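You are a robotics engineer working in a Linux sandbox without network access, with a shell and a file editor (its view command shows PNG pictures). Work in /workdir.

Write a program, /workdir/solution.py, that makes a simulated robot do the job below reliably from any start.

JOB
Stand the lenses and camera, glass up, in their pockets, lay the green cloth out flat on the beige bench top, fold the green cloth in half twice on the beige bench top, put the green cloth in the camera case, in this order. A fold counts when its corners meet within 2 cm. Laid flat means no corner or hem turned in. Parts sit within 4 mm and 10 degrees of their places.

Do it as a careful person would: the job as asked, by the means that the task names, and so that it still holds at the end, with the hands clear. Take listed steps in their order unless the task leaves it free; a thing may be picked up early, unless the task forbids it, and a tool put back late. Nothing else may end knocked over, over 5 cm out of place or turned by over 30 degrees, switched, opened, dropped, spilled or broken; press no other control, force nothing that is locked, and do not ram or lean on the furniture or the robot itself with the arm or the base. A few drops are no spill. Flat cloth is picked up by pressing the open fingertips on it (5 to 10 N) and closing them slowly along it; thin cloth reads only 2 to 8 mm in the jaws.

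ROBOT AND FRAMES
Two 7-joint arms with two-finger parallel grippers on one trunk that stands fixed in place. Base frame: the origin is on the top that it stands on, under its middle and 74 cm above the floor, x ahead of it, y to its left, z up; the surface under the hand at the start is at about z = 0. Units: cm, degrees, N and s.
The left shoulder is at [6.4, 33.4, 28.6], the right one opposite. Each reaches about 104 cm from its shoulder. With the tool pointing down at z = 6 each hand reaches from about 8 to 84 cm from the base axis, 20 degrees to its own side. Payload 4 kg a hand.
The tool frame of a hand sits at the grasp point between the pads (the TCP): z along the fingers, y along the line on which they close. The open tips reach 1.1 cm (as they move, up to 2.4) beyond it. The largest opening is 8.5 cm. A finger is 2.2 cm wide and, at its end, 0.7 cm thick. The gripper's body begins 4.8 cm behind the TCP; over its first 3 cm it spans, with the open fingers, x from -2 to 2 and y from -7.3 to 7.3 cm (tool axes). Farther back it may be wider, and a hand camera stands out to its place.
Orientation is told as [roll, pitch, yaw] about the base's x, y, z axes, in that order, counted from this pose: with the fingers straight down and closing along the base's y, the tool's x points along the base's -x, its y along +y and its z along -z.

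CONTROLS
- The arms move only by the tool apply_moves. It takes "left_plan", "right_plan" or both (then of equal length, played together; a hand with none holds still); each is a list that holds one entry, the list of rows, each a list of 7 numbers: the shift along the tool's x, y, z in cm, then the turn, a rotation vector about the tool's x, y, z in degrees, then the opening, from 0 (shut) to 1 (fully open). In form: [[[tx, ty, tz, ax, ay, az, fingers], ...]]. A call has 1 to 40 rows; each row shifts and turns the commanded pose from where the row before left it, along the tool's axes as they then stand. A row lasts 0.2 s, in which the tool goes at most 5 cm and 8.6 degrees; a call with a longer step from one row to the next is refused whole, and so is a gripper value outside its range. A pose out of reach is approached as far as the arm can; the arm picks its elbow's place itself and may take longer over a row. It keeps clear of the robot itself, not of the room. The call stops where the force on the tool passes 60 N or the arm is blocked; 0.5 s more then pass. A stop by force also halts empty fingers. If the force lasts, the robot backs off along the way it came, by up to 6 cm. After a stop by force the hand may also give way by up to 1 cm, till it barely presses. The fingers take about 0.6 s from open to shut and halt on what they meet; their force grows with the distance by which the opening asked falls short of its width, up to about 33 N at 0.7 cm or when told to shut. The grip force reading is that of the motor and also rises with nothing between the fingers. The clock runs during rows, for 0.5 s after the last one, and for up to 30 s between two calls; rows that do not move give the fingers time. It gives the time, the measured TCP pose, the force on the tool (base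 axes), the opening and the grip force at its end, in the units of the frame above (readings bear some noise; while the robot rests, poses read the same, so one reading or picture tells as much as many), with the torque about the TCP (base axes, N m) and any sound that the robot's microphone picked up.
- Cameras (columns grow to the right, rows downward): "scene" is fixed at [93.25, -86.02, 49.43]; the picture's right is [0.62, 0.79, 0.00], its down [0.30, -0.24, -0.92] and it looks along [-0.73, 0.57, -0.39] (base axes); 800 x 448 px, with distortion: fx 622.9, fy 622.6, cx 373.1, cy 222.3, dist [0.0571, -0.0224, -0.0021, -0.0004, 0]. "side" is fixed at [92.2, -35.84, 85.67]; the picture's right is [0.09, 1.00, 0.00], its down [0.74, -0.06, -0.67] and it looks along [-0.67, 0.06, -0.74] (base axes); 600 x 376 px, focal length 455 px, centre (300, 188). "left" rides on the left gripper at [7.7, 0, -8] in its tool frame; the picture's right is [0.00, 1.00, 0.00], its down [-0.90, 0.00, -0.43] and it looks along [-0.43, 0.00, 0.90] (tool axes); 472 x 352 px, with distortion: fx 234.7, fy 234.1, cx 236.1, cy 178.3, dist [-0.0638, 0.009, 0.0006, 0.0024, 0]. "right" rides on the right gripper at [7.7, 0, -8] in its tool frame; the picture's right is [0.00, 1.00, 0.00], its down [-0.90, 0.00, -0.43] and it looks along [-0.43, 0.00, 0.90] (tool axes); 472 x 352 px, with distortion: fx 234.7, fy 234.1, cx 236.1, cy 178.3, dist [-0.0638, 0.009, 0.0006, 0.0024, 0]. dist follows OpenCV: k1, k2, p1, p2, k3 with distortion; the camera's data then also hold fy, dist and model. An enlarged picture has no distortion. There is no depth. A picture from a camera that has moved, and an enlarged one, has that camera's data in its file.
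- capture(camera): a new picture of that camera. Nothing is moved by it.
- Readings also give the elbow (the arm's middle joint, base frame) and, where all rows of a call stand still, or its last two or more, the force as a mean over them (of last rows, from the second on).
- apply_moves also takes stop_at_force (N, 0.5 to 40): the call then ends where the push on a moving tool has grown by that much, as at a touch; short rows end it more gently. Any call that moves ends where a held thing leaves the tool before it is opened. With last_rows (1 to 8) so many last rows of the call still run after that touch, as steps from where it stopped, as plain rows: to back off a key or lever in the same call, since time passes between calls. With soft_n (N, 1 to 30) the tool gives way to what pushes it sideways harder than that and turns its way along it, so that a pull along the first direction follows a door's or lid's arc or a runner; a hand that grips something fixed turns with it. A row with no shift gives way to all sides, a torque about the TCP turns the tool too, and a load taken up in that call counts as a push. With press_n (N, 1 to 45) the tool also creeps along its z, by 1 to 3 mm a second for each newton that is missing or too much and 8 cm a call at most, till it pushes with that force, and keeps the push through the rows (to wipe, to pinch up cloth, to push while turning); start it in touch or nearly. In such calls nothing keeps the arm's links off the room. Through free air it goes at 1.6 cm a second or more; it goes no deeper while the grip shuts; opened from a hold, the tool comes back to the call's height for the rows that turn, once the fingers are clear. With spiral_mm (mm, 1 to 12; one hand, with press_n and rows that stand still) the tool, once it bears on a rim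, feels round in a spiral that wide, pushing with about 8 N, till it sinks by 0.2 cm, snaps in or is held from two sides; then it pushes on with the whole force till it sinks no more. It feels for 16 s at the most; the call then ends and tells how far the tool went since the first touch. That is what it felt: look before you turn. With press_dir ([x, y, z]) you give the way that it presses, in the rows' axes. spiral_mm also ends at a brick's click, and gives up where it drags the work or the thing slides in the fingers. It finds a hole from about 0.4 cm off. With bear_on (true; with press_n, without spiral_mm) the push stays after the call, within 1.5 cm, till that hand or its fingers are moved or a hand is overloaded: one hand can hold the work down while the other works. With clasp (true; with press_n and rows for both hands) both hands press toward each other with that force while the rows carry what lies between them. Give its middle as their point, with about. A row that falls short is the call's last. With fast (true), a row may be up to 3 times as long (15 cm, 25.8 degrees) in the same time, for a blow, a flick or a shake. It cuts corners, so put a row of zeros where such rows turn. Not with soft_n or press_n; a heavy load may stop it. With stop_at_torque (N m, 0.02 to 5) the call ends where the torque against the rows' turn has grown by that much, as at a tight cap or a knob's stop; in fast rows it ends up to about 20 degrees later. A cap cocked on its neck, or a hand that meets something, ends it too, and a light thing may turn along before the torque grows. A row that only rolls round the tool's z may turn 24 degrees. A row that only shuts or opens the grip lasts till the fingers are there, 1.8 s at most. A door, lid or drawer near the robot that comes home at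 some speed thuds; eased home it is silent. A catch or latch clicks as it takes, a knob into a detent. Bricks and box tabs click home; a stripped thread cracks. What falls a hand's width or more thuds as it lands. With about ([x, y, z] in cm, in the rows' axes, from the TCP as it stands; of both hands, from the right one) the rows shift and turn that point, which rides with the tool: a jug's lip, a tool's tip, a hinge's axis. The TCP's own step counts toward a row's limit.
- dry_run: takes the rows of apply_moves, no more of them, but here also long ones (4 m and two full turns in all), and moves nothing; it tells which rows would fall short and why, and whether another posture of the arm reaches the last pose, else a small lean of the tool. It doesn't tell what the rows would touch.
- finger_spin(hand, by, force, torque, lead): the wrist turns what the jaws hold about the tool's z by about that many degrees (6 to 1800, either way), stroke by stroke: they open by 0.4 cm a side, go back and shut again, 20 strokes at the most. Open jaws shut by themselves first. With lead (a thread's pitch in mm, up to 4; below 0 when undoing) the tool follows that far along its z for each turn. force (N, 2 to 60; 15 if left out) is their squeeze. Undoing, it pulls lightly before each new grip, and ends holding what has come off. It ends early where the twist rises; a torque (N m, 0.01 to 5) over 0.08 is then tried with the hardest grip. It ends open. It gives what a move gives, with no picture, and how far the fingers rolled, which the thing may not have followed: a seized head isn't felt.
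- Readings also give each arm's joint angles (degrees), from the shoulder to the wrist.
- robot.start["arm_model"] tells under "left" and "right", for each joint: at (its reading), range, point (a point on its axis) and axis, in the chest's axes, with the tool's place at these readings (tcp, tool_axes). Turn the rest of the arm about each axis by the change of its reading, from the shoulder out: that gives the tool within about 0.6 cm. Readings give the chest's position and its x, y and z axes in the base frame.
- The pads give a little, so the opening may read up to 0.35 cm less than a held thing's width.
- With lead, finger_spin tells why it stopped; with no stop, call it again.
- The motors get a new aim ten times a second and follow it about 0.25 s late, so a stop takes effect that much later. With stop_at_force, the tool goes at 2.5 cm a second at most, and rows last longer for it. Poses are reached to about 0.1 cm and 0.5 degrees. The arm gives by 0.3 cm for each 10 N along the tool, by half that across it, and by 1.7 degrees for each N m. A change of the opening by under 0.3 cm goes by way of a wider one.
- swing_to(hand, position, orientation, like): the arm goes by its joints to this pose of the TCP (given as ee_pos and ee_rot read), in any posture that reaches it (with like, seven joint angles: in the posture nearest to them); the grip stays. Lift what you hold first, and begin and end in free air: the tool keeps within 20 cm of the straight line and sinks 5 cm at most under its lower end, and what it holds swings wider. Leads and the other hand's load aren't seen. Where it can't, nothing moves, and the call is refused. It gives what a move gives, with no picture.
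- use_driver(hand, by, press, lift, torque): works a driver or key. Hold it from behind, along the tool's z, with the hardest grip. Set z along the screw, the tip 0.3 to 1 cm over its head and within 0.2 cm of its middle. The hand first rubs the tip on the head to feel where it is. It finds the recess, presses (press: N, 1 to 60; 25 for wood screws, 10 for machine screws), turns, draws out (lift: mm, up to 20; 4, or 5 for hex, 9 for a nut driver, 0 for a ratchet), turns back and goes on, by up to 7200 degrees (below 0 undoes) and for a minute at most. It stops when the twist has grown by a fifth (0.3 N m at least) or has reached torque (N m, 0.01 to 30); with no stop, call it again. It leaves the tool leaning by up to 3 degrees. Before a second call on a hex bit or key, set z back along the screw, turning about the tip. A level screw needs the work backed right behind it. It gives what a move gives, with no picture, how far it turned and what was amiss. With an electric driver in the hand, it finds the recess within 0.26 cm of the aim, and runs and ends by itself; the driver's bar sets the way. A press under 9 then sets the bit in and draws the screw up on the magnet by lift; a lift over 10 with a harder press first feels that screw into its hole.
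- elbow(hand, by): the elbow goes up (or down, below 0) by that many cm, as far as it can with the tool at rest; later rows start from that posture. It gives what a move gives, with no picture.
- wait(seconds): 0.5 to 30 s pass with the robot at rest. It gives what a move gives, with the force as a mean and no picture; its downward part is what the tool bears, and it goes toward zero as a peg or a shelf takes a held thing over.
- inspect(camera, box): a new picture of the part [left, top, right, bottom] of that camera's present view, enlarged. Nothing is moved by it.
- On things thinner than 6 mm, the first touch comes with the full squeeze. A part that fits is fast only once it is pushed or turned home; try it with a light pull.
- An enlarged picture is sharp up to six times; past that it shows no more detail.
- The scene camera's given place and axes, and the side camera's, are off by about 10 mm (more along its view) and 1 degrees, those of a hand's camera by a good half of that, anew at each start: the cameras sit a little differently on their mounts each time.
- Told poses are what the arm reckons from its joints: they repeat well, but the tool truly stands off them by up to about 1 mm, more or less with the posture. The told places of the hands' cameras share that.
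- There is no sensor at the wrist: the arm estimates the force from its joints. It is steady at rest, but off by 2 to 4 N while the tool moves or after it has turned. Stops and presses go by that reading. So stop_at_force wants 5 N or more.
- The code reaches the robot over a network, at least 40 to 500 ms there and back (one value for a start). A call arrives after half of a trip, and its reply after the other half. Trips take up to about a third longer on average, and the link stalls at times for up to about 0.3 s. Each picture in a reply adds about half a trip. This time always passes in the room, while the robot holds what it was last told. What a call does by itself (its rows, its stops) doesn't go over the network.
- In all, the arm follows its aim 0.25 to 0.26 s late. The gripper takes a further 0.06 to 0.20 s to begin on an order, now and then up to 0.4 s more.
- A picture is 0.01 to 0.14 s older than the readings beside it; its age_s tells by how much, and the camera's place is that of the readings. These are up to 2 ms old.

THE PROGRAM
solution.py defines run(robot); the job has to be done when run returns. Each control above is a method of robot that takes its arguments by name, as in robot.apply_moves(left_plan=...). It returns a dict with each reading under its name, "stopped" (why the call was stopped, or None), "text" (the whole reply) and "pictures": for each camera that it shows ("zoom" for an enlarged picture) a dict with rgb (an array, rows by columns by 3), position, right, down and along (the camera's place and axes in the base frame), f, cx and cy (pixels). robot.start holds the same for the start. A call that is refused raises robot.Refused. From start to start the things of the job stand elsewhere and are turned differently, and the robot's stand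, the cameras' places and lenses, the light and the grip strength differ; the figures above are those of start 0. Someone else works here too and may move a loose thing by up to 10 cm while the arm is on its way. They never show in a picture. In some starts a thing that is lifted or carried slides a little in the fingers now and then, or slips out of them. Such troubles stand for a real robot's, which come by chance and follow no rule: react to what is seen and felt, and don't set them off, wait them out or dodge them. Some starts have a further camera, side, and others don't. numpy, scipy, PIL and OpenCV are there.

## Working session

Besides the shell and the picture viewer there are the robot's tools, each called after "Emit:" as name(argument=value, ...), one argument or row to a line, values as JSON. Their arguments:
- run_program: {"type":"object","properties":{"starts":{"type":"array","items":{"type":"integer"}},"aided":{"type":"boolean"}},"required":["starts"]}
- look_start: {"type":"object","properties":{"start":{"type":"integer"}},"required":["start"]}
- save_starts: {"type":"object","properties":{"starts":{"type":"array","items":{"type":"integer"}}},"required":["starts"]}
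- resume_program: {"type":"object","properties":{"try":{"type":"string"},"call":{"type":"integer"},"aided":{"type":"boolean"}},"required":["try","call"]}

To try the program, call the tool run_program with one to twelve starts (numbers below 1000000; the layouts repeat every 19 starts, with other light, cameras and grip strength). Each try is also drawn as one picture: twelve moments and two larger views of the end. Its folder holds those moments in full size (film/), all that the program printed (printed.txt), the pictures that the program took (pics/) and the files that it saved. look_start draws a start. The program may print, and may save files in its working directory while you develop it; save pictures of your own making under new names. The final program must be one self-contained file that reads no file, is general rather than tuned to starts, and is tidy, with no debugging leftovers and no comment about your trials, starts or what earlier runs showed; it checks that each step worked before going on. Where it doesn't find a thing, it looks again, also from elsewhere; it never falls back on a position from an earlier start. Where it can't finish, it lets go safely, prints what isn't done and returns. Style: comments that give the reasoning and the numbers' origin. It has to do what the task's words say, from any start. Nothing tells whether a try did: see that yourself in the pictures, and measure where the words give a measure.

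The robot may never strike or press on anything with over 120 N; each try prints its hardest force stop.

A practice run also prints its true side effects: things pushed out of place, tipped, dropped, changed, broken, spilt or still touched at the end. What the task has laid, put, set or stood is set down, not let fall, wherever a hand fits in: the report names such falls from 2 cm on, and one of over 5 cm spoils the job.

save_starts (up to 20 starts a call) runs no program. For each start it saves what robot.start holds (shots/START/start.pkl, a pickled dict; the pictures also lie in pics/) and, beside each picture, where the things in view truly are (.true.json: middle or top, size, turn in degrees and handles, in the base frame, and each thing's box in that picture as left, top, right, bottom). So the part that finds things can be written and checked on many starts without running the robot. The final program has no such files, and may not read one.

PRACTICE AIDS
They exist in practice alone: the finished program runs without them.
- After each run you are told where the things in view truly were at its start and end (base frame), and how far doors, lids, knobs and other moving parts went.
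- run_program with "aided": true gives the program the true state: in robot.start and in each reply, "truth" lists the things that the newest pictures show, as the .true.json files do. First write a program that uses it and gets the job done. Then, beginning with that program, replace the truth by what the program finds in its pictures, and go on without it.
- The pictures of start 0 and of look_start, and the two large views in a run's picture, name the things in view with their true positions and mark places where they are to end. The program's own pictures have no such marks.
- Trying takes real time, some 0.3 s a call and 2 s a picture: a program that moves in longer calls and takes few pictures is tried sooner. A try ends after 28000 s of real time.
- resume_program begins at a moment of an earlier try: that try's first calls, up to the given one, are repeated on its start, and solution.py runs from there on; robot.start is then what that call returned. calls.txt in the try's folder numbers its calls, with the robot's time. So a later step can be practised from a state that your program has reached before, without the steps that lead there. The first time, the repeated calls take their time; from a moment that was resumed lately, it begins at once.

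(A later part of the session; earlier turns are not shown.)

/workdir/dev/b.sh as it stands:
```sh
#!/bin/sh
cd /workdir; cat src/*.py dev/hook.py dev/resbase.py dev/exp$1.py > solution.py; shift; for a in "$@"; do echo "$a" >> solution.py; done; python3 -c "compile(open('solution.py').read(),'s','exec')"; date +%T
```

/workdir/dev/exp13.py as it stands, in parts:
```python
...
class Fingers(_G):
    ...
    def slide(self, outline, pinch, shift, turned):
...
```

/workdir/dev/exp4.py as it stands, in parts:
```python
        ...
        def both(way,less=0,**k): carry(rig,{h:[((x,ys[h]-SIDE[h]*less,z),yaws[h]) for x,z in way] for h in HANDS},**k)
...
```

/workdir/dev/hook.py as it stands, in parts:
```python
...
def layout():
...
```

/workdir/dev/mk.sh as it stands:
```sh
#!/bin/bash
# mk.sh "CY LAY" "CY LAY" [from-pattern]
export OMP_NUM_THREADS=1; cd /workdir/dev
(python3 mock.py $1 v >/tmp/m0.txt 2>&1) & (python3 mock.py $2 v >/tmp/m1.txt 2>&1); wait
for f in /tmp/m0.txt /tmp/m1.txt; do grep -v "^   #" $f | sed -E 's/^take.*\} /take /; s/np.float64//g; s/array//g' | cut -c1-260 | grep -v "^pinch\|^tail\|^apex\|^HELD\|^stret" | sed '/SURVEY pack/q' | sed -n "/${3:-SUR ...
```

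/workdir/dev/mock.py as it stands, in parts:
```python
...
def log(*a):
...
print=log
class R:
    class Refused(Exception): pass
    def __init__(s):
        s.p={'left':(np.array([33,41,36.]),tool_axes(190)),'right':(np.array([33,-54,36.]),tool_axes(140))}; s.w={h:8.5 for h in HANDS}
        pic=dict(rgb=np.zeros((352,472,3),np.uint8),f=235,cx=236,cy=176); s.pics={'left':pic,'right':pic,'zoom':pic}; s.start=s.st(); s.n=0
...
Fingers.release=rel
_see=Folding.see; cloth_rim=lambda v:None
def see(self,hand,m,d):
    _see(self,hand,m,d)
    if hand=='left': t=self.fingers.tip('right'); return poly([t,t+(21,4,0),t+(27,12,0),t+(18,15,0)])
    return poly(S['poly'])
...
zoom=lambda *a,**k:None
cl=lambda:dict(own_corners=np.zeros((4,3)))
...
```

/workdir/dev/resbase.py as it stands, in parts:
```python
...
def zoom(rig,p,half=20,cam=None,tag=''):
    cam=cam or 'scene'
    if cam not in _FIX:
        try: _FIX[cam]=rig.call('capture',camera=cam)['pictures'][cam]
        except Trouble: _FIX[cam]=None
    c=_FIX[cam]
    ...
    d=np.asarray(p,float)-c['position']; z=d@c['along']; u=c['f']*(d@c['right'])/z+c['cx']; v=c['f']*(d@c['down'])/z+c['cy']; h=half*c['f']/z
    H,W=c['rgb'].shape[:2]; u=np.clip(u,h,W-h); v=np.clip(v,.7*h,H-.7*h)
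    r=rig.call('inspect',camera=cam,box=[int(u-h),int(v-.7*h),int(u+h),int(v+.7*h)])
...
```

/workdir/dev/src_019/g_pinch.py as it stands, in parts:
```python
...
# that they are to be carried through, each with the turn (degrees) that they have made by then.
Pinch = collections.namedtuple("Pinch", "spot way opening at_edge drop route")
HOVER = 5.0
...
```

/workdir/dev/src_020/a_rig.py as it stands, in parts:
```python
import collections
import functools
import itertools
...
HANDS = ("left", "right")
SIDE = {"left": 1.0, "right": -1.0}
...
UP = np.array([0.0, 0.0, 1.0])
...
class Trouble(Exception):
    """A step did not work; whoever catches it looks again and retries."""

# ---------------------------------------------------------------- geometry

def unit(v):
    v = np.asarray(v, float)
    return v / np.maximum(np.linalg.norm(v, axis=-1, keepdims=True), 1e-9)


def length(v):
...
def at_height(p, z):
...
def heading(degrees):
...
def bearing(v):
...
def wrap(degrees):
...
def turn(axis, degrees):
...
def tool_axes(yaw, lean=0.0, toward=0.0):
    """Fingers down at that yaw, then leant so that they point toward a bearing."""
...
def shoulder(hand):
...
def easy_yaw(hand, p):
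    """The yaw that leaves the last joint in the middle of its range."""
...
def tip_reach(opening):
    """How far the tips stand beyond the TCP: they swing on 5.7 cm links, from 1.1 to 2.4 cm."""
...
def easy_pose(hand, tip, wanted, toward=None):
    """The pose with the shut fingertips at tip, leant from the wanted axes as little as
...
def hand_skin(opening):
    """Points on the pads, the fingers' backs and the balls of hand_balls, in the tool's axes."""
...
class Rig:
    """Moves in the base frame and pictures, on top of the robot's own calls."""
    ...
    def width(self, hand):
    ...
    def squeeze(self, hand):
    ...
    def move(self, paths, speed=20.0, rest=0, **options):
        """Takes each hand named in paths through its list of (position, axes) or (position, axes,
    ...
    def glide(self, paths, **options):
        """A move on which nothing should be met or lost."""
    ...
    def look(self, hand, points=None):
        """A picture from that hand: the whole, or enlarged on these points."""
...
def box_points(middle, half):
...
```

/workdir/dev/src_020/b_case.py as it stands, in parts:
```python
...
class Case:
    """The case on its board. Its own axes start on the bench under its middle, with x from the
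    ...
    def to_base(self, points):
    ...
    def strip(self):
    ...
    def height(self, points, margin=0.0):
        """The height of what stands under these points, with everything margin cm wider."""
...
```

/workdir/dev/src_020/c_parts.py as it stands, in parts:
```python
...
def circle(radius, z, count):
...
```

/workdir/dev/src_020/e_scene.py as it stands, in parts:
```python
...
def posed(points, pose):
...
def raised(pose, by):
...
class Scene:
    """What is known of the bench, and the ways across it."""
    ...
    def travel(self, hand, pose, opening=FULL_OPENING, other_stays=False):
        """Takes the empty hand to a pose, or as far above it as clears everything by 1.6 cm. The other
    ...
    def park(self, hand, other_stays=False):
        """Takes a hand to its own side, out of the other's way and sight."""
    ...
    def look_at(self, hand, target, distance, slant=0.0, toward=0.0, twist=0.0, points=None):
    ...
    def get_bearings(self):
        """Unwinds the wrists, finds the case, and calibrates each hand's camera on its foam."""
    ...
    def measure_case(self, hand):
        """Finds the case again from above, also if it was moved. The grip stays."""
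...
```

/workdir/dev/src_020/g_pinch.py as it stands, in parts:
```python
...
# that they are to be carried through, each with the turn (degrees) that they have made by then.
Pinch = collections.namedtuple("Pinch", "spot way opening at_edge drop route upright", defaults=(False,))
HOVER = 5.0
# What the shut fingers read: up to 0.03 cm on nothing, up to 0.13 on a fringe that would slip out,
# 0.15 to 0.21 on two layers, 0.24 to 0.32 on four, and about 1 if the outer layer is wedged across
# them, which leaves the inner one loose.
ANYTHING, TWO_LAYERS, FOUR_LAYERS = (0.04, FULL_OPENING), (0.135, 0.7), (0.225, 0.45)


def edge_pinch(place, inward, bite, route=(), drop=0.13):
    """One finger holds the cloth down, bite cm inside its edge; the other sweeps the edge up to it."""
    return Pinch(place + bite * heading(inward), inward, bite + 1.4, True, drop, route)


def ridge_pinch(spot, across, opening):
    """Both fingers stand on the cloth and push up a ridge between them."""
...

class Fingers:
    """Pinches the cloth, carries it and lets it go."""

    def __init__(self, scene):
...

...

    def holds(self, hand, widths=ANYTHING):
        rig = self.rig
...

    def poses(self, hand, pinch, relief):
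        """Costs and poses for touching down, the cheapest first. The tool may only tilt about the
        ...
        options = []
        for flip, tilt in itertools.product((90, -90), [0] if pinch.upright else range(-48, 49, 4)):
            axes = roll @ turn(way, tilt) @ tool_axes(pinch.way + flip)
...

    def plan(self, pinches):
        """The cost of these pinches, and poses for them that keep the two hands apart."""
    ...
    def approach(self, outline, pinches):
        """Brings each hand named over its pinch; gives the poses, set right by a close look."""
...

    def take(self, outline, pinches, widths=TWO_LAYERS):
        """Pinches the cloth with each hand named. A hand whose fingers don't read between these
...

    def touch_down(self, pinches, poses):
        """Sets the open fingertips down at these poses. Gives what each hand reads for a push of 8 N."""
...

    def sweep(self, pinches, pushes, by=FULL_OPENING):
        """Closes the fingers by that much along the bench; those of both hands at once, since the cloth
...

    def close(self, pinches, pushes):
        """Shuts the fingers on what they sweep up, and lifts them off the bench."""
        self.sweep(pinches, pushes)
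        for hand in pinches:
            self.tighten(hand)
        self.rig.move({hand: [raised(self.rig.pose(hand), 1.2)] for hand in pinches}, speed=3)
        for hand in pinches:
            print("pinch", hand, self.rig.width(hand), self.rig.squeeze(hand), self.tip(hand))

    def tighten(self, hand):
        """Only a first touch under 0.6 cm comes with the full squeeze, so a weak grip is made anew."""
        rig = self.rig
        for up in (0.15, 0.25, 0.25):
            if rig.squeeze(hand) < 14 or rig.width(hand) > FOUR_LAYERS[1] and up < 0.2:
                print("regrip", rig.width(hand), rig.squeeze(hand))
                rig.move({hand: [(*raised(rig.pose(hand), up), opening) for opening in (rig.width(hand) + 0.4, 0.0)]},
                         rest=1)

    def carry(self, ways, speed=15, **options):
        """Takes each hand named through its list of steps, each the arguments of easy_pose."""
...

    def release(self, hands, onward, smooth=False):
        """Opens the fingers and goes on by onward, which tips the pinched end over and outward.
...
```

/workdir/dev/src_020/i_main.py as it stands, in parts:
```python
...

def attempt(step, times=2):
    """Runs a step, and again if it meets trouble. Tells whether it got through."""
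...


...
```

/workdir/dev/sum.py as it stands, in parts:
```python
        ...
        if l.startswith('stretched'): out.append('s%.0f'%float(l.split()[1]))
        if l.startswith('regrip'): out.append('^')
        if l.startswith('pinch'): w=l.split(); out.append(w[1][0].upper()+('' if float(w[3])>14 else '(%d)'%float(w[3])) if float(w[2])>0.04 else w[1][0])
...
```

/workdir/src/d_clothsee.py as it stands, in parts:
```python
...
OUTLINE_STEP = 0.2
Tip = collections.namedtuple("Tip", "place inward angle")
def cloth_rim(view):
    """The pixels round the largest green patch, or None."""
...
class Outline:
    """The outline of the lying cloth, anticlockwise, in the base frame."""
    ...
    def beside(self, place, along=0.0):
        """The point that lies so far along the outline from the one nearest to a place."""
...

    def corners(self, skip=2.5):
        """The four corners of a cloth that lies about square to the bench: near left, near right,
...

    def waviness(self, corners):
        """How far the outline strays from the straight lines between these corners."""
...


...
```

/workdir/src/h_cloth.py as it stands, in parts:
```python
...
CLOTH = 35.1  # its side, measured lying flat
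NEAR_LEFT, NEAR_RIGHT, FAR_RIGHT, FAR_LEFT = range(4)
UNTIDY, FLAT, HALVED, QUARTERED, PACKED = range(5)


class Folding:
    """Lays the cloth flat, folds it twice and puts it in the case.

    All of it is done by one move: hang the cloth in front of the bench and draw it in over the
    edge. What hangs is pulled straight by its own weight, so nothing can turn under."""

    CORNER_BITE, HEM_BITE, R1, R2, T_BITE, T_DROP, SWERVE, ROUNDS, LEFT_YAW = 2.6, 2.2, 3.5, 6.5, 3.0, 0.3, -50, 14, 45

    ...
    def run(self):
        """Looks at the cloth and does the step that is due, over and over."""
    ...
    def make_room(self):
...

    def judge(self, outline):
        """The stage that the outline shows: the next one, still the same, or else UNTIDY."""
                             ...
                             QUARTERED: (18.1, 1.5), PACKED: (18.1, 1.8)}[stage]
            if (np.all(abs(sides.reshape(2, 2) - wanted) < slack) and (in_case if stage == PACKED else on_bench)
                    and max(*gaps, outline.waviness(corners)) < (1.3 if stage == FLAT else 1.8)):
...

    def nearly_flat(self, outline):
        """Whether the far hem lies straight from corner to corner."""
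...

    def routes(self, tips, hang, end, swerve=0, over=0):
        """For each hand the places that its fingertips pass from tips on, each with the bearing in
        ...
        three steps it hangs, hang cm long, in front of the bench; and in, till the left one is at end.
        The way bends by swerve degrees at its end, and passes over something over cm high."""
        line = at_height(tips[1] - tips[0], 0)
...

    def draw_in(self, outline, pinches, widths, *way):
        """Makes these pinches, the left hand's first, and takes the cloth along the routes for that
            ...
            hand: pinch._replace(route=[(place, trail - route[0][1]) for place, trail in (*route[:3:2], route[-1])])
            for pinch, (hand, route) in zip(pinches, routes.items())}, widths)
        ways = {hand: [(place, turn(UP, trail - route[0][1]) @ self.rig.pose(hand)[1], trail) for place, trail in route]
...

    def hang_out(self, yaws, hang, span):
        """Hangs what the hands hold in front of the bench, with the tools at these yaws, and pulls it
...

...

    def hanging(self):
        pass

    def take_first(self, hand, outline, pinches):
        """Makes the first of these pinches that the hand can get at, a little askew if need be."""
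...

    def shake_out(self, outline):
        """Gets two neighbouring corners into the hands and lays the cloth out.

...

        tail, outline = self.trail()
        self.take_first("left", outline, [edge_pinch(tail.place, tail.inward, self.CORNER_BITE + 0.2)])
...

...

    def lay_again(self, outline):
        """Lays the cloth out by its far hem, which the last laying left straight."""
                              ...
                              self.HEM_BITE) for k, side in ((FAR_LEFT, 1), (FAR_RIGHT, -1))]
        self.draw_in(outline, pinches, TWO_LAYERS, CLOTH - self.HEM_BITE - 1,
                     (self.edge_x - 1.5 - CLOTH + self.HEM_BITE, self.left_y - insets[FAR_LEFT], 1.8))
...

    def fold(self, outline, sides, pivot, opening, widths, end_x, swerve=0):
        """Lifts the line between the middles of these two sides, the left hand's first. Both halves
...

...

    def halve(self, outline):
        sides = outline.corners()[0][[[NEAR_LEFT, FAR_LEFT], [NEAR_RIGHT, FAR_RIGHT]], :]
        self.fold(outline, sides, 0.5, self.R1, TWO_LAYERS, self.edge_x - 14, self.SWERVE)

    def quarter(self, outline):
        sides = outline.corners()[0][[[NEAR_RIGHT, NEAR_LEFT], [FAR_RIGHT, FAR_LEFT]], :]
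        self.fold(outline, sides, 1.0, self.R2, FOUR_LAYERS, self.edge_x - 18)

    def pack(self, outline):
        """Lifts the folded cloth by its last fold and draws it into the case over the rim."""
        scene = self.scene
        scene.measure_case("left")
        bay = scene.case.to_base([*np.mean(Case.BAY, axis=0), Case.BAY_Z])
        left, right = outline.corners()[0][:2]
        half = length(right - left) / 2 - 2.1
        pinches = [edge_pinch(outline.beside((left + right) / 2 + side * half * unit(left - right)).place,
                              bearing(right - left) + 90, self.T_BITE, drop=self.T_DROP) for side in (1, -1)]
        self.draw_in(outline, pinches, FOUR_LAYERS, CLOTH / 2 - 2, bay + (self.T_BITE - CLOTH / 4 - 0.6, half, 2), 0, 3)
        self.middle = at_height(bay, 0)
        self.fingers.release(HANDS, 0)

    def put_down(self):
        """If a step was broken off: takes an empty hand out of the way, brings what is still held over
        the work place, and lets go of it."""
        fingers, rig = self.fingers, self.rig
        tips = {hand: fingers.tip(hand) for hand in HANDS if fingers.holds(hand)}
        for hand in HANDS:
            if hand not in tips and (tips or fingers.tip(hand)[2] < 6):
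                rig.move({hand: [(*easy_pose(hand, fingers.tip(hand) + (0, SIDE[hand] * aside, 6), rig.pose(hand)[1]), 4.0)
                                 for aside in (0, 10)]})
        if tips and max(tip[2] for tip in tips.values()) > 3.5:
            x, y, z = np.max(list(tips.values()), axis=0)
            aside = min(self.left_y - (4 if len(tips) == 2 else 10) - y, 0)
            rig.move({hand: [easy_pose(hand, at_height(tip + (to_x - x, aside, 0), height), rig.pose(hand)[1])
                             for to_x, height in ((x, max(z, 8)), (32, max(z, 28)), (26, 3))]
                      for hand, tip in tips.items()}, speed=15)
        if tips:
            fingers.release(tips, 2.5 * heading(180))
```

```bash
cd /workdir
python3 - <<'E'
def sub(s,a,b,new,incl=False):
    i=s.index(a); j=s.index(b,i) if b else len(s)
    return s[:i]+new+s[j:]
p='src/d_clothsee.py'; s=open(p).read()
s=sub(s,"    def corners(self","    def waviness",'''    def farthest(self, way, around=None):
        """The point that lies farthest toward a bearing: of all, or of those within 6 cm of a place."""
        away = 0 if around is None else np.maximum(length(self.points - around) - 6, 0)
        return self.points[np.argmax(self.points @ heading(way) - 10 * away)]

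    def corner(self, tip, skip=2.5):
        """The corner in which the two hems at a tip would meet, leaving out their last skip cm."""
        k = length(self.points - tip).argmin()
        stretch = np.arange(skip / OUTLINE_STEP, (skip + 6.5) / OUTLINE_STEP).astype(int)
        hems = [self.points[(k + way * stretch) % len(self.points)] for way in (1, -1)]
        ways = [unit(np.polyfit(stretch, hem, 1)[0]) for hem in hems]
        normals = np.cross(ways, UP)
        place = np.linalg.lstsq(normals, (normals * np.mean(hems, axis=1)).sum(axis=1), rcond=None)[0]
        return Tip(place, bearing(sum(ways)), (bearing(ways[1]) - bearing(ways[0])) % 360)

    def corners(self):
        """The four corners of a cloth that lies about square to the bench: near left, near right,
        far right, far left. Also gives how far the cloth stays from each, which is more than a few
        mm if the corner is turned in."""
        slant = (cv2.minAreaRect(self.points[:, :2].astype(np.float32))[2] + 68) % 90 - 68
        corners = np.array([self.corner(self.farthest(slant + diagonal)).place for diagonal in (135, 225, 315, 45)])
        return corners, length(corners[:, None] - self.points).min(axis=1)

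''')
open(p,'w').write(s)

p='src/g_pinch.py'; s=open(p).read()
s=s.replace('"spot way opening at_edge drop route upright", defaults=(False,))','"spot way opening at_edge drop route")').replace("[0] if pinch.upright else range(-48, 49, 4)","range(-48, 49, 4)")
s=sub(s,"# What the shut fingers read","\n\ndef edge_pinch",'''# What the shut fingers read: up to 0.03 cm on nothing, up to 0.13 on a fringe that would slip out,
# 0.15 to 0.33 on two to four layers, and over 0.5 if the cloth is wedged across them.
SOMETHING, FIRM, WEDGED = 0.04, 0.135, 0.45
''')
s=s.replace('''

class Fingers:''','''

def clamp_pose(tip, lean, opening):
    """The right hand's pose, pointing down and toward the robot, with the end of the lower pad at tip."""
    axes = tool_axes(90, lean, 180)
    return tip - axes @ (0, -opening / 2, tip_reach(opening)), axes, opening


class Fingers:''')
s=sub(s,"    def holds(","    def poses",'''    def holds(self, hand, width=SOMETHING):
        rig = self.rig
        return rig.opening[hand] == 0 and rig.width(hand) > width and rig.squeeze(hand) > 1

''')
s=sub(s,"    def take(","    def touch_down",'''    def take(self, outline, pinches, tries=4):
        """Pinches the cloth with each hand named. A hand that gets no firm hold tries again."""
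        poses = self.approach(outline, pinches)
        for roll in (3, -3, 3, -3)[:tries]:
            self.close(pinches, self.touch_down(pinches, poses))
            pinches = {hand: pinch for hand, pinch in pinches.items() if not self.holds(hand, FIRM)}
            if not pinches:
                return
            for hand, pinch in pinches.items():
                p, axes = poses[hand]
                pinches[hand] = pinch._replace(opening=pinch.opening + 0.7)  # a longer stretch buckles sooner
                if pinch.at_edge:  # by turns harder on the bench and on the cloth
                    poses[hand] = p + 0.35 * heading(pinch.way), turn(heading(pinch.way - 90), roll) @ axes
        self.rig.move({hand: [(*raised(self.rig.pose(hand), up), 4.0) for up in (0, 6)] for hand in pinches})
        raise Trouble("the fingers get no firm hold of the cloth")

''')
s=sub(s,"    def sweep(","    def tighten",'''    def close(self, pinches, pushes):
        """Shuts the fingers along the bench and lifts them off it; those of both hands at once, since
        the cloth follows the first to close."""
        rig, paths = self.rig, {}
        for hand, pinch in pinches.items():
            p, axes = rig.pose(hand)
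            # The tool backs off as the closing tips advance, and at an edge it follows the outer finger.
            paths[hand] = [(p + pinch.at_edge * pinch.opening / 2 * heading(pinch.way)
                            - (tip_reach(0) - tip_reach(pinch.opening)) * axes[:, 2], axes, 0.0)]
        rig.move(paths, speed=3, rest=1, press_n=float(np.mean(list(pushes.values()))),
                 press_dir=unit(-sum(rig.pose(hand)[1][2] for hand in pinches)).tolist())
        for hand in pinches:
            self.tighten(hand)
        rig.move({hand: [raised(rig.pose(hand), 1.2)] for hand in pinches}, speed=3)
        for hand in pinches:
            print("pinch", hand, self.rig.width(hand), self.rig.squeeze(hand), self.tip(hand))

''')
s=s.replace("FOUR_LAYERS[1]","WEDGED")
s=s.replace('''    def carry(''','''    def slide(self, outline, spot, across, shift, turned):
        """Presses the right hand's open fingertips on the cloth, and shifts and turns it on the bench."""
        rig, pinches = self.rig, {"right": ridge_pinch(spot, across, 8.0)}
        push = self.touch_down(pinches, self.approach(outline, pinches))["right"]
        p, axes = rig.pose("right")
        rig.move({"right": [(p + shift, turn(UP, turned) @ axes)]}, speed=6, rest=1, press_n=push,
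                 press_dir=(-axes[2]).tolist())
        rig.move({"right": [raised(rig.pose("right"), 4)]}, speed=10)

    def clamp(self, edge):
        """Takes the corner that hangs over this point of the bench's edge flat between the right hand's
        pads, with all its layers and without a crease. The lower fingertip goes round under it and
        comes up 0.8 cm before the bench; the tool leans as far as the wrist allows."""
        rig = self.rig
        way = [clamp_pose(edge + (out, 0, up), lean, opening) for out, up, lean, opening in (
            (4.4, 4, 25, 8.5), (4.4, -1.5, 25, 8.5), (3.3, -3.4, 34, 8.5), (0.8, -4.5, 42, 8.5),
            (0.8, 1.1, 37, 8.5), (0.8, 1.1, 35, 5.5), (0.8, 1.1, 33, 2.5), (0.8, 1.1, 30, 0))]
        self.scene.travel("right", way[0][:2])
        rig.glide({"right": way[1:]}, speed=6, rest=1)
        self.tighten("right")
        print("clamp", "right", rig.width("right"), rig.squeeze("right"), self.tip("right"))
        if not self.holds("right"):
            raise Trouble("the corner isn't in the fingers")

    def carry(''')
s=sub(s,"    def release(",None,'''    def release(self, onward, opening=4.0, smooth=False):
        """Opens each hand named and takes it on by its vector, which tips the held end over and outward.
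        With smooth, the trailing finger goes as far again, low enough to stroke it flat."""
        rig, ways = self.rig, {}
        for hand, shift in onward.items():
            low = posed(hand_skin(0.0), rig.pose(hand))[:, 2].min()
            steps = [(1, low - 0.3), (1.4, 0.2), (2, 0.2), (2, 8)] if smooth else [(1, low + 0.3), (1, low + 6)]
            ways[hand] = []
            for far, z in [(0, low + 0.1)] * 3 + steps:
                pose = easy_pose(hand, at_height(self.tip(hand) + far * shift, z), rig.pose(hand)[1])
                ways[hand].append((*raised(pose, z - posed(hand_skin(opening), pose)[:, 2].min()), opening))
        rig.move(ways, speed=10)
''')
open(p,'w').write(s)

p='src/h_cloth.py'; s=open(p).read()
s=sub(s,"    CORNER_BITE,","    def __init__",'''    HEM_BITE, R1, SWERVE, ROUNDS, APEX, LAND = 2.2, 3.5, -50, 14, 'clamp', 3.6

''')
s=s.replace("(in_case if stage == PACKED else on_bench)","(in_case if stage == PACKED else on_bench or stage == self.stage)")
s=s.replace("swerve=0, over=0):","swerve=0):").replace(", and passes over something over cm high","").replace(" + over","")
s=sub(s,"    def hang_out(","    def hanging",'''    def stretch_and_draw(self, yaws, hang, span, end_x):
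        """Hangs what the hands hold in front of the bench, pulls it taut, to this span at most, and
        draws it in till the hands are at end_x. The tools have the first pair of yaws in the air
        and the second on the bench."""
        fingers = self.fingers

        def follow(tips, yaws, steps, **options):
            routes = self.routes(tips, hang, np.array([end_x, self.left_y - 2, 1.8]))
            fingers.carry({hand: [(place, tool_axes(yaw + trail)) for place, trail in routes[hand][steps]]
                           for yaw, hand in zip(yaws, HANDS)}, **options)

        follow(list(map(fingers.tip, HANDS)), yaws[0], slice(3), rest=2)
        self.rig.move({"right": [easy_pose("right", fingers.tip("left") - (0, span, 0), tool_axes(yaws[0][1]))]},
                      speed=2.5, stop_at_force=10)
        print("stretched", length(fingers.tip("right") - fingers.tip("left")))
        self.hanging()
        follow([fingers.tip("left"), fingers.tip("right") + (0, 0.8, 0)], yaws[1], slice(2, None))

''')
s=sub(s,"    def take_first(","    def shake_out",'''    def take_first(self, hand, outline, pinches, tries=4):
        """Makes the first of these pinches that the hand can get at, a little askew if need be."""
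        for wanted in pinches:
            edge = wanted.spot - wanted.at_edge * (wanted.opening - 1.4) * heading(wanted.way)
            options = [wanted._replace(spot=edge + turn(UP, off) @ (wanted.spot - edge), way=wanted.way + off)
                       for off in (0, 20, -20, 40, -40)]
            costs = [abs(pinch.way - wanted.way) / 4 + self.fingers.plan({hand: pinch})[0] for pinch in options]
            if min(costs) < 60 and edge[0] < self.edge_x - 1:
                return self.fingers.take(outline, {hand: options[np.argmin(costs)]}, tries)
        raise Trouble("the cloth can't be got at")

    def take_corner(self, outline, tip, depth):
        """Slides the cloth, by a spot so deep inside the corner at tip, till that corner points out over
        the bench's edge, and clamps it. Gives the last outline."""
        fingers = self.fingers
        for _ in range(3):
            corner = outline.corner(tip, 2.5 if tip[0] < self.edge_x + 1.5 else 5.0)
            # Pointing inward, the right hand reaches the edge only in front of its own shoulder.
            goal = np.array([self.edge_x + OVERHANG, np.clip(corner.place[1], -41, min(self.board_y - 15, -26)), 0])
            if np.all(abs(goal - corner.place) < (0.9, 3, 1)) and abs(wrap(180 - corner.inward)) < 15:
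                fingers.clamp(np.array([self.edge_x, corner.place[1], 0]))
                return outline
            if length(corner.place - tip) > 5:
                break
            spot = corner.place + depth * heading(corner.inward)
            shift = goal - (depth, 0, 0) - spot
            if fingers.holds("left"):
                fingers.carry({"left": [(fingers.tip("left") + (shift[0], 0, 2), self.rig.pose("left")[1])]})
            fingers.slide(outline, spot, corner.inward + 90, shift, wrap(180 - corner.inward))
            outline = self.see("right", goal - (11, 0, 0), 34)
            tip = outline.farthest(0)
        raise Trouble("the corner doesn't come to hang over the edge")

''')
s=sub(s,"        tail, outline = self.trail()","    def lay_again",'''        self.take_tail()
        self.stretch_and_draw([(180, 150)] * 2, 31, 40, self.edge_x - 28)
        fingers.release({"right": 2.5 * heading(180)})

        self.middle = np.array([44, self.left_y - CLOTH / 2, 0])
        outline = self.see("right", self.middle + (3, -3, 0), 38)
        apex = max(outline.tips(180), key=lambda tip: tip.place[0] - tip.angle / 20)
        print("apex", apex, length(apex.place - fingers.tip("left")))
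        if apex.angle > 140 or not 26 < length(apex.place - fingers.tip("left")) < CLOTH + 1:
            raise Trouble("the lowest point wasn't the next corner")
        if self.APEX == 'clamp':
            self.take_corner(outline, apex.place, 7.5)
        else:
            self.take_first("right", outline, [edge_pinch(apex.place, apex.inward, 2.4)])
        self.stretch_and_draw([(90, 90), (45, 135)], CLOTH - 2, CLOTH - 2, self.edge_x - CLOTH)
        self.smooth_out()

    def take_tail(self):
        """Draws what the right hand holds over the bench's edge, and pinches its tail with the left."""
        fingers, y = self.fingers, self.left_y - 7
        start, axes = fingers.tip("right"), tool_axes(165)
        # It hangs up to 47 cm long, its corners up to 10 cm off the plumb line.
        out = self.edge_x + 11
        fingers.carry({"right": [((max(start[0], 34), start[1] + np.clip(y - start[1], -5, 5), 33), axes),
                                 ((48, y, 49), axes), ((out, y, 48), axes)]}, speed=20, rest=2)
        fingers.carry({"right": [((out, y, 18), axes), ((33, y, 16), axes)]}, speed=20)
        self.middle = np.array([40, y - 5, 0])
        for z in (22, 26, 29, 31):
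            fingers.carry({"right": [((24, y - 14, z), axes)]})
            outline = self.see("left", np.array([46, y - 3, 0]), 34)
            tail = max(outline.tips(180), key=lambda tip: tip.place @ heading(15) - tip.angle / 20)
            print("tail", tail)
            # A tail that is rolled to a point stands off the bench. The tilted finger would pass over a flat one.
            pinch = (edge_pinch(tail.place, tail.inward, 2.7) if tail.angle < 85 else
                     ridge_pinch(tail.place + 2.7 * heading(tail.inward), tail.inward, 3.2))
            if tail.place[0] < self.edge_x - 5 and attempt(lambda: self.take_first("left", outline, [pinch], 2), 1):
                return
        raise Trouble("the cloth's tail can't be got hold of")

    def smooth_out(self):
        self.fingers.release(dict.fromkeys(HANDS, 2.5 * heading(180)), smooth=True)
        self.middle = np.array([self.edge_x - 2 - CLOTH / 2, self.left_y - CLOTH / 2, 0])

''')
s=s.replace("pinches, widths, *way):","pinches, *way):").replace("routes.items())}, widths)","routes.items())})").replace("pinches, TWO_LAYERS, CLOTH","pinches, CLOTH")
s=sub(s,"    def fold(","    def put_down",'''    def halve(self, outline):
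        """Lifts the line between the middles of the left and right hems. Both halves then hang from it,
        corner to corner, and are laid down together.

        The cloth keeps the shear that it lies with, so the line is turned most of the way toward
        square to those hems."""
        sides = outline.corners()[0][[[NEAR_LEFT, FAR_LEFT], [NEAR_RIGHT, FAR_RIGHT]], :]
        ends = sides.mean(axis=1)
        across = unit((sides[:, 1] - sides[:, 0]).sum(axis=0))
        ends -= 0.7 * ((ends[1] - ends[0]) @ across) * np.outer((-0.5, 0.5), across)
        along = unit(ends[1] - ends[0])
        pinches = [ridge_pinch(end + ((outline.beside(end).place - end) @ along + inset) * along, bearing(along) + 90, self.R1)
                   for end, inset in zip(ends, (2.2, -2.2))]
        self.draw_in(outline, pinches, (CLOTH - self.R1) / 2, (self.edge_x - 14, self.left_y - 1.5, 1.8), self.SWERVE)
        self.middle = at_height(sum(map(self.fingers.tip, HANDS)) / 2 + 7 * heading(self.SWERVE), 0)
        self.fingers.release(dict.fromkeys(HANDS, -2.5 * heading(self.SWERVE)))

    def quarter(self, outline):
        """Takes the halved cloth by its left end, draws it in lengthwise, and brings that end back
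        over onto the other."""
        rig, fingers = self.rig, self.fingers
        outline = self.take_corner(outline, outline.corners()[0][FAR_LEFT], 7.5)
        # The left hand pinches the end 2 cm from the first fold; there the top layer carries both.
        spine = outline.corner(outline.farthest(90))
        hem = heading(spine.inward + 45)
        pinch = edge_pinch(outline.beside(spine.place + 2.0 * hem).place, spine.inward - 45, 2.8, drop=0.2)
        y, turned = self.left_y - 4, wrap(180 - pinch.way)
        way = CLOTH - 2, (self.edge_x - CLOTH + 2, y, 5)
        fingers.take(outline, {"left": pinch._replace(route=[(np.array([self.edge_x - 2, y, 2]), turned)])})
        tips = list(map(fingers.tip, HANDS))
        inset = turn(UP, turned) @ at_height(tips[0] - spine.place, 0)
        left_axes, right_axes = turn(UP, turned) @ rig.pose("left")[1], tool_axes(45, 35, 135)

        # The hands are only 12 cm apart, so their wrists lean away from each other.
        routes = self.routes(tips, *way)
        ways = {"left": [(place, turn(UP, trail) @ left_axes, -25) for place, trail in routes["left"]],
                "right": [(place, tool_axes(90 + trail / 2, 25, 90 + trail), trail) for place, trail in routes["right"]]}
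        fingers.carry({hand: steps[:3] for hand, steps in ways.items()}, rest=2)
        # Going back up and down at 45 degrees, they neither lift the lower half nor drag over it.
        for steps, axes in zip(ways.values(), (left_axes, right_axes)):
            steps += [(steps[-1][0] + (12.5, 0, 9), *steps[-1][1:]), (steps[-1][0] + (21, 0, 3), axes, 0)]
        fingers.carry({hand: steps[3:] for hand, steps in ways.items()}, rest=1)

        left, right = map(self.corner_below, HANDS)
        skew = turn(UP, bearing(left - right) - 90)
        # Let go from this height, the ends fall outward by a little more than the fingers had of them.
        left, right = left + skew @ (inset - (0.3, 0, 0)), right + self.LAND * skew @ heading(135)
        left = right + length(tips[0] - tips[1]) * unit(left - right)
        print("BELOW", left, right)
        fingers.carry({"left": [(at_height(left, 1.8), skew @ left_axes, 0)],
                       "right": [(at_height(right, 1.6), skew @ right_axes, 135)]}, speed=8, rest=1)
        self.hanging()
        fingers.release({"left": 3 * skew @ heading(0), "right": 4 * skew @ heading(-45)}, 2.5)
        self.middle = (left + right) / 2 - (6, 0, 0)

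    def corner_below(self, hand):
        """The corner of the cloth's far end on that hand's side."""
        guess = np.array([self.edge_x - 2.5, self.fingers.tip(hand)[1] + 1 + 2.5 * SIDE[hand], 0])
        return self.outline_in(self.rig.look(hand)).farthest(45 * SIDE[hand], guess)

    def pack(self, outline):
        """Lifts the folded cloth by its four corners, which keeps them together, and lays it into the
        case along the bay's diagonal. Its lower tip trips on the rim, so it can't turn under."""
        scene, fingers = self.scene, self.fingers
        scene.measure_case("left")
        scene.park("left")
        self.take_corner(outline, outline.farthest(-25), 11)
        bay = scene.case.to_base([*np.mean(Case.BAY, axis=0), Case.BAY_Z])
        trail = bearing(scene.case.axes[:, 0]) - 45
        # Of its 25 cm from corner to corner, 22 hang under the fingers and 9 lie between them and its middle.
        start, end = fingers.tip("right"), bay - 9 * heading(trail) + 1.4 * UP
        upright, leaning = tool_axes(trail - 90), tool_axes(trail - 90, 20, trail)
        fingers.carry({"right": [(start + (-4, 0, 11), tool_axes(90, 15, 180)), (start + (-8, 0, 26), tool_axes(90)),
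                                 (at_height(end + 30 * heading(trail), 27), upright),
                                 (at_height(end + 30 * heading(trail), 24), upright)]}, rest=2)
        fingers.carry({"right": [(at_height(end + 24 * heading(trail), 22), upright),
                                 (end + 3 * heading(trail) + 1.5 * UP, leaning, trail), (end, leaning, trail)]},
                      speed=12, rest=1)
        self.hanging()
        fingers.release({"right": -2.2 * heading(trail)}, 2.2)  # as much as the bay's corner has room for
        self.middle = at_height(bay, 0)

''')
s=s.replace("fingers.release(tips, 2.5 * heading(180))","fingers.release({hand: 3 * unit(at_height(fingers.tip(hand) - self.middle, 0)) for hand in tips})")
s=s.replace('''                      for hand, tip in tips.items()}, speed=15)
''','''                      for hand, tip in tips.items()}, speed=15)
            self.middle = at_height(np.mean(list(map(fingers.tip, tips)), axis=0) + (8, 0, 0), 0)
''')
s=sub(s,"    def see(","    def judge",'''    def outline_in(self, view):
        rim = cloth_rim(view)
        if rim is None:
            raise NotSeen("the cloth isn't to be seen")
        return Outline(view, rim, self.scene.case.height(Outline(view, rim).middle) + 0.15)

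    def see(self, hand, middle, distance):
        """The outline in a picture from above that is about square to the bench."""
        twist = wrap(180 - easy_yaw(hand, middle)) if hand == "right" else 0
        return self.outline_in(self.scene.look_at(hand, middle, distance, twist=twist))

    def survey(self):
        """The whole outline, wherever on the bench the cloth is."""
        distance = (47, 40, 30, 30)[self.stage]
        for first in [self.middle] + [np.array([35, self.board_y + y, 0]) for y in (-20, -50, 10)]:
            self.middle = first
            with contextlib.suppress(NotSeen):
                for _ in range(3):
                    self.make_room()
                    outline = self.see("right", self.middle - (1.5, 0, 0), distance)
                    off, self.middle, distance = length(outline.middle - self.middle), outline.middle, 47
                    if not outline.cut_off and off < 6:
                        return outline
            distance = 47
        raise Trouble("the cloth isn't to be seen")

''')
s=s.replace('''UNTIDY, FLAT, HALVED, QUARTERED, PACKED = range(5)
''','''UNTIDY, FLAT, HALVED, QUARTERED, PACKED = range(5)
OVERHANG = 3.9  # of a corner that is to be clamped; 2.6 cm of it come between the pads


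class NotSeen(Trouble):
    """A picture shows no cloth."""
''')
open(p,'w').write(s)
p='src/a_rig.py'; s=open(p).read()
s=s.replace("import functools","import contextlib\nimport functools")
p2='src/i_main.py'; m=open(p2).read(); i=m.index("def attempt"); j=m.index("def run")
s=s.replace("\n\n# ---------------------------------------------------------------- geometry","\n\n"+m[i:j].rstrip()+"\n\n\n# ---------------------------------------------------------------- geometry")
open(p,'w').write(s); open(p2,'w').write(m[:i]+m[j:])
p='dev/resbase.py'; s=open(p).read()
s=s.replace("H,W=c['rgb'].shape[:2]; ","H,W=c['rgb'].shape[:2]; h=min(h,H/1.4-1); ")
open(p,'w').write(s)
p='dev/sum.py'; s=open(p).read()
s=s.replace("        if l.startswith('regrip')","        if l.startswith('clamp'): out.append('C'+l.split()[2][1:])\n        if l.startswith('Trouble'): out.append('?'+l[9:30].strip())\n        if l.startswith('regrip')")
open(p,'w').write(s)
p='dev/mock.py'; s=open(p).read()
s=s.replace("_see=Folding.see; cloth_rim=lambda v:None","_see=Folding.see; Folding.outline_in=lambda *a:None")
open(p,'w').write(s)
E
sed -n '/def draw_in/,/def stretch_and/p' src/h_cloth.py
cat > dev/exp14.py <<'E'

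_G=Fingers
class Fingers(_G):
    def peek(self,hand='right',at=None):
        self.rig.look(hand,box_points(self.tip(hand)+UP if at is None else at,3.5)); cl()
    def clamp(self,edge):
        log('CLAMP',edge); cl()
        try: _G.clamp(self,edge)
        finally: self.peek()
_F=Folding
class Folding(_F):
    ROUNDS=30; last='heap'; n=0; m=0
    def hanging(self):
        f=self.fingers
        if self.last in('quarter','pack'): log('HELD',self.last,[f.tip(h).round(2).tolist() for h in HANDS]); f.peek()
    def corner_below(self,hand):
        c=_F.corner_below(self,hand); log('corner',hand,c); cl(); return c
    def judge(self,o):
        s=_F.judge(self,o); t=cl(); c,g=o.corners(); k=np.array(t['own_corners']); D=np.sort(length(k[:,None]-k),axis=1)
        log('SURVEY',self.last,'->',s,'miss %.1f'%(D[:,1].max() if self.last=='halve' else D.max()),'area %.0f'%o.area,'gaps',g,'sides',length(c-np.roll(c,-1,0)),'wav %.2f'%o.waviness(c),c[:,:2].round(1).tolist())
        if self.last in('quarter',) and D.max()<7:
            i=length(c-k.mean(0)).argmin(); inward=bearing(o.middle-c[i]); q=at_height(c[i]+1.4*heading(inward),0)
            self.scene.look_at('right',q,20,45,inward,points=q+circle(4.5,0,12)); zoom(self.rig,o.middle,15,tag='quarter')
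        if s==PACKED: s=0
        T=_t.time()-_T0
        if T>TMAX and s!=QUARTERED or s==0 and T>TMAX-(1000 if self.last in('quarter','pack') or not self.nearly_flat(o) else 600): raise SystemExit
        return s
def _w(n):
    def f(self,*a):
        Folding.last=n; return getattr(_F,n)(self,*a)
    setattr(Folding,n,f)
for n in 'shake_out lay_again halve quarter pack'.split(): _w(n)
def go(robot):
    global KEY
    for t in robot.start.get('truth',[]):
        if 'centre' in t: _TR[t['name']]=t
    KEY=layout()
    rig=Rig(robot); scene=Scene(rig); scene.get_bearings(); f=Folding(scene)
    f.run(); log('END',f.stage)
TMAX=1900
E
dev/b.sh 14; cd dev; ./mk.sh "-9 0" "21 3"
```

```text
    def draw_in(self, outline, pinches, *way):
        """Makes these pinches, the left hand's first, and takes the cloth along the routes for that
        way. Both hands move as one piece and lean only as the cloth can bend: it keeps any shear."""
        fingers = self.fingers
        routes = self.routes([pinch.spot for pinch in pinches], *way)
        fingers.take(outline, {
            hand: pinch._replace(route=[(place, trail - route[0][1]) for place, trail in (*route[:3:2], route[-1])])
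            for pinch, (hand, route) in zip(pinches, routes.items())})
        ways = {hand: [(place, turn(UP, trail - route[0][1]) @ self.rig.pose(hand)[1], trail) for place, trail in route]
                for hand, route in self.routes(list(map(fingers.tip, HANDS)), *way).items()}
        fingers.carry({hand: steps[:1] for hand, steps in ways.items()}, speed=12, rest=1)
        self.hanging()
        fingers.carry({hand: steps[1:3] for hand, steps in ways.items()}, rest=2)
        self.hanging()
        fingers.carry({hand: steps[3:] for hand, steps in ways.items()})

    def stretch_and_draw(self, yaws, hang, span, end_x):
11:30:26
SURVEY heap -> 0
take 0.979822757207943 [(([-0.54,  1.6 ,  0.  ]), 108.6926186571612)]
take 21.653060601431395 [(([-19.64,  -4.2 ,   0.  ]), 107.36518156277882)]
  roll 18 left -70
EXC Traceback (most recent call last):
  File "solution.py", line 2149, in run
  File "solution.py", line 2195, in go
  File "solution.py", line 1724, in run
  File "solution.py", line 2186, in f
  File "solution.py", line 1900, in shake_out
  File "/workdir/dev/mock.py", line 56, in rel
    _rel(self,hands,*a,**k)
    ~~~~^^^^^^^^^^^^^^^^^^^
  File "solution.py", line 1667, in release
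AttributeError: 'list' object has no attribute 'items'


SURVEY heap -> 0
take 1.6606924219062442 [(([-0.54,  1.6 ,  0.  ]), 108.69261865716118)]
take 4.976454663979391 [(([-8.18, -0.62,  0.  ]), 107.17186944714592)]
  roll 18 left -72
EXC Traceback (most recent call last):
  File "solution.py", line 2149, in run
  File "solution.py", line 2195, in go
  File "solution.py", line 1724, in run
  File "solution.py", line 2186, in f
  File "solution.py", line 1900, in shake_out
  File "/workdir/dev/mock.py", line 56, in rel
    _rel(self,hands,*a,**k)
    ~~~~^^^^^^^^^^^^^^^^^^^
  File "solution.py", line 1667, in release
AttributeError: 'list' object has no attribute 'items'
```

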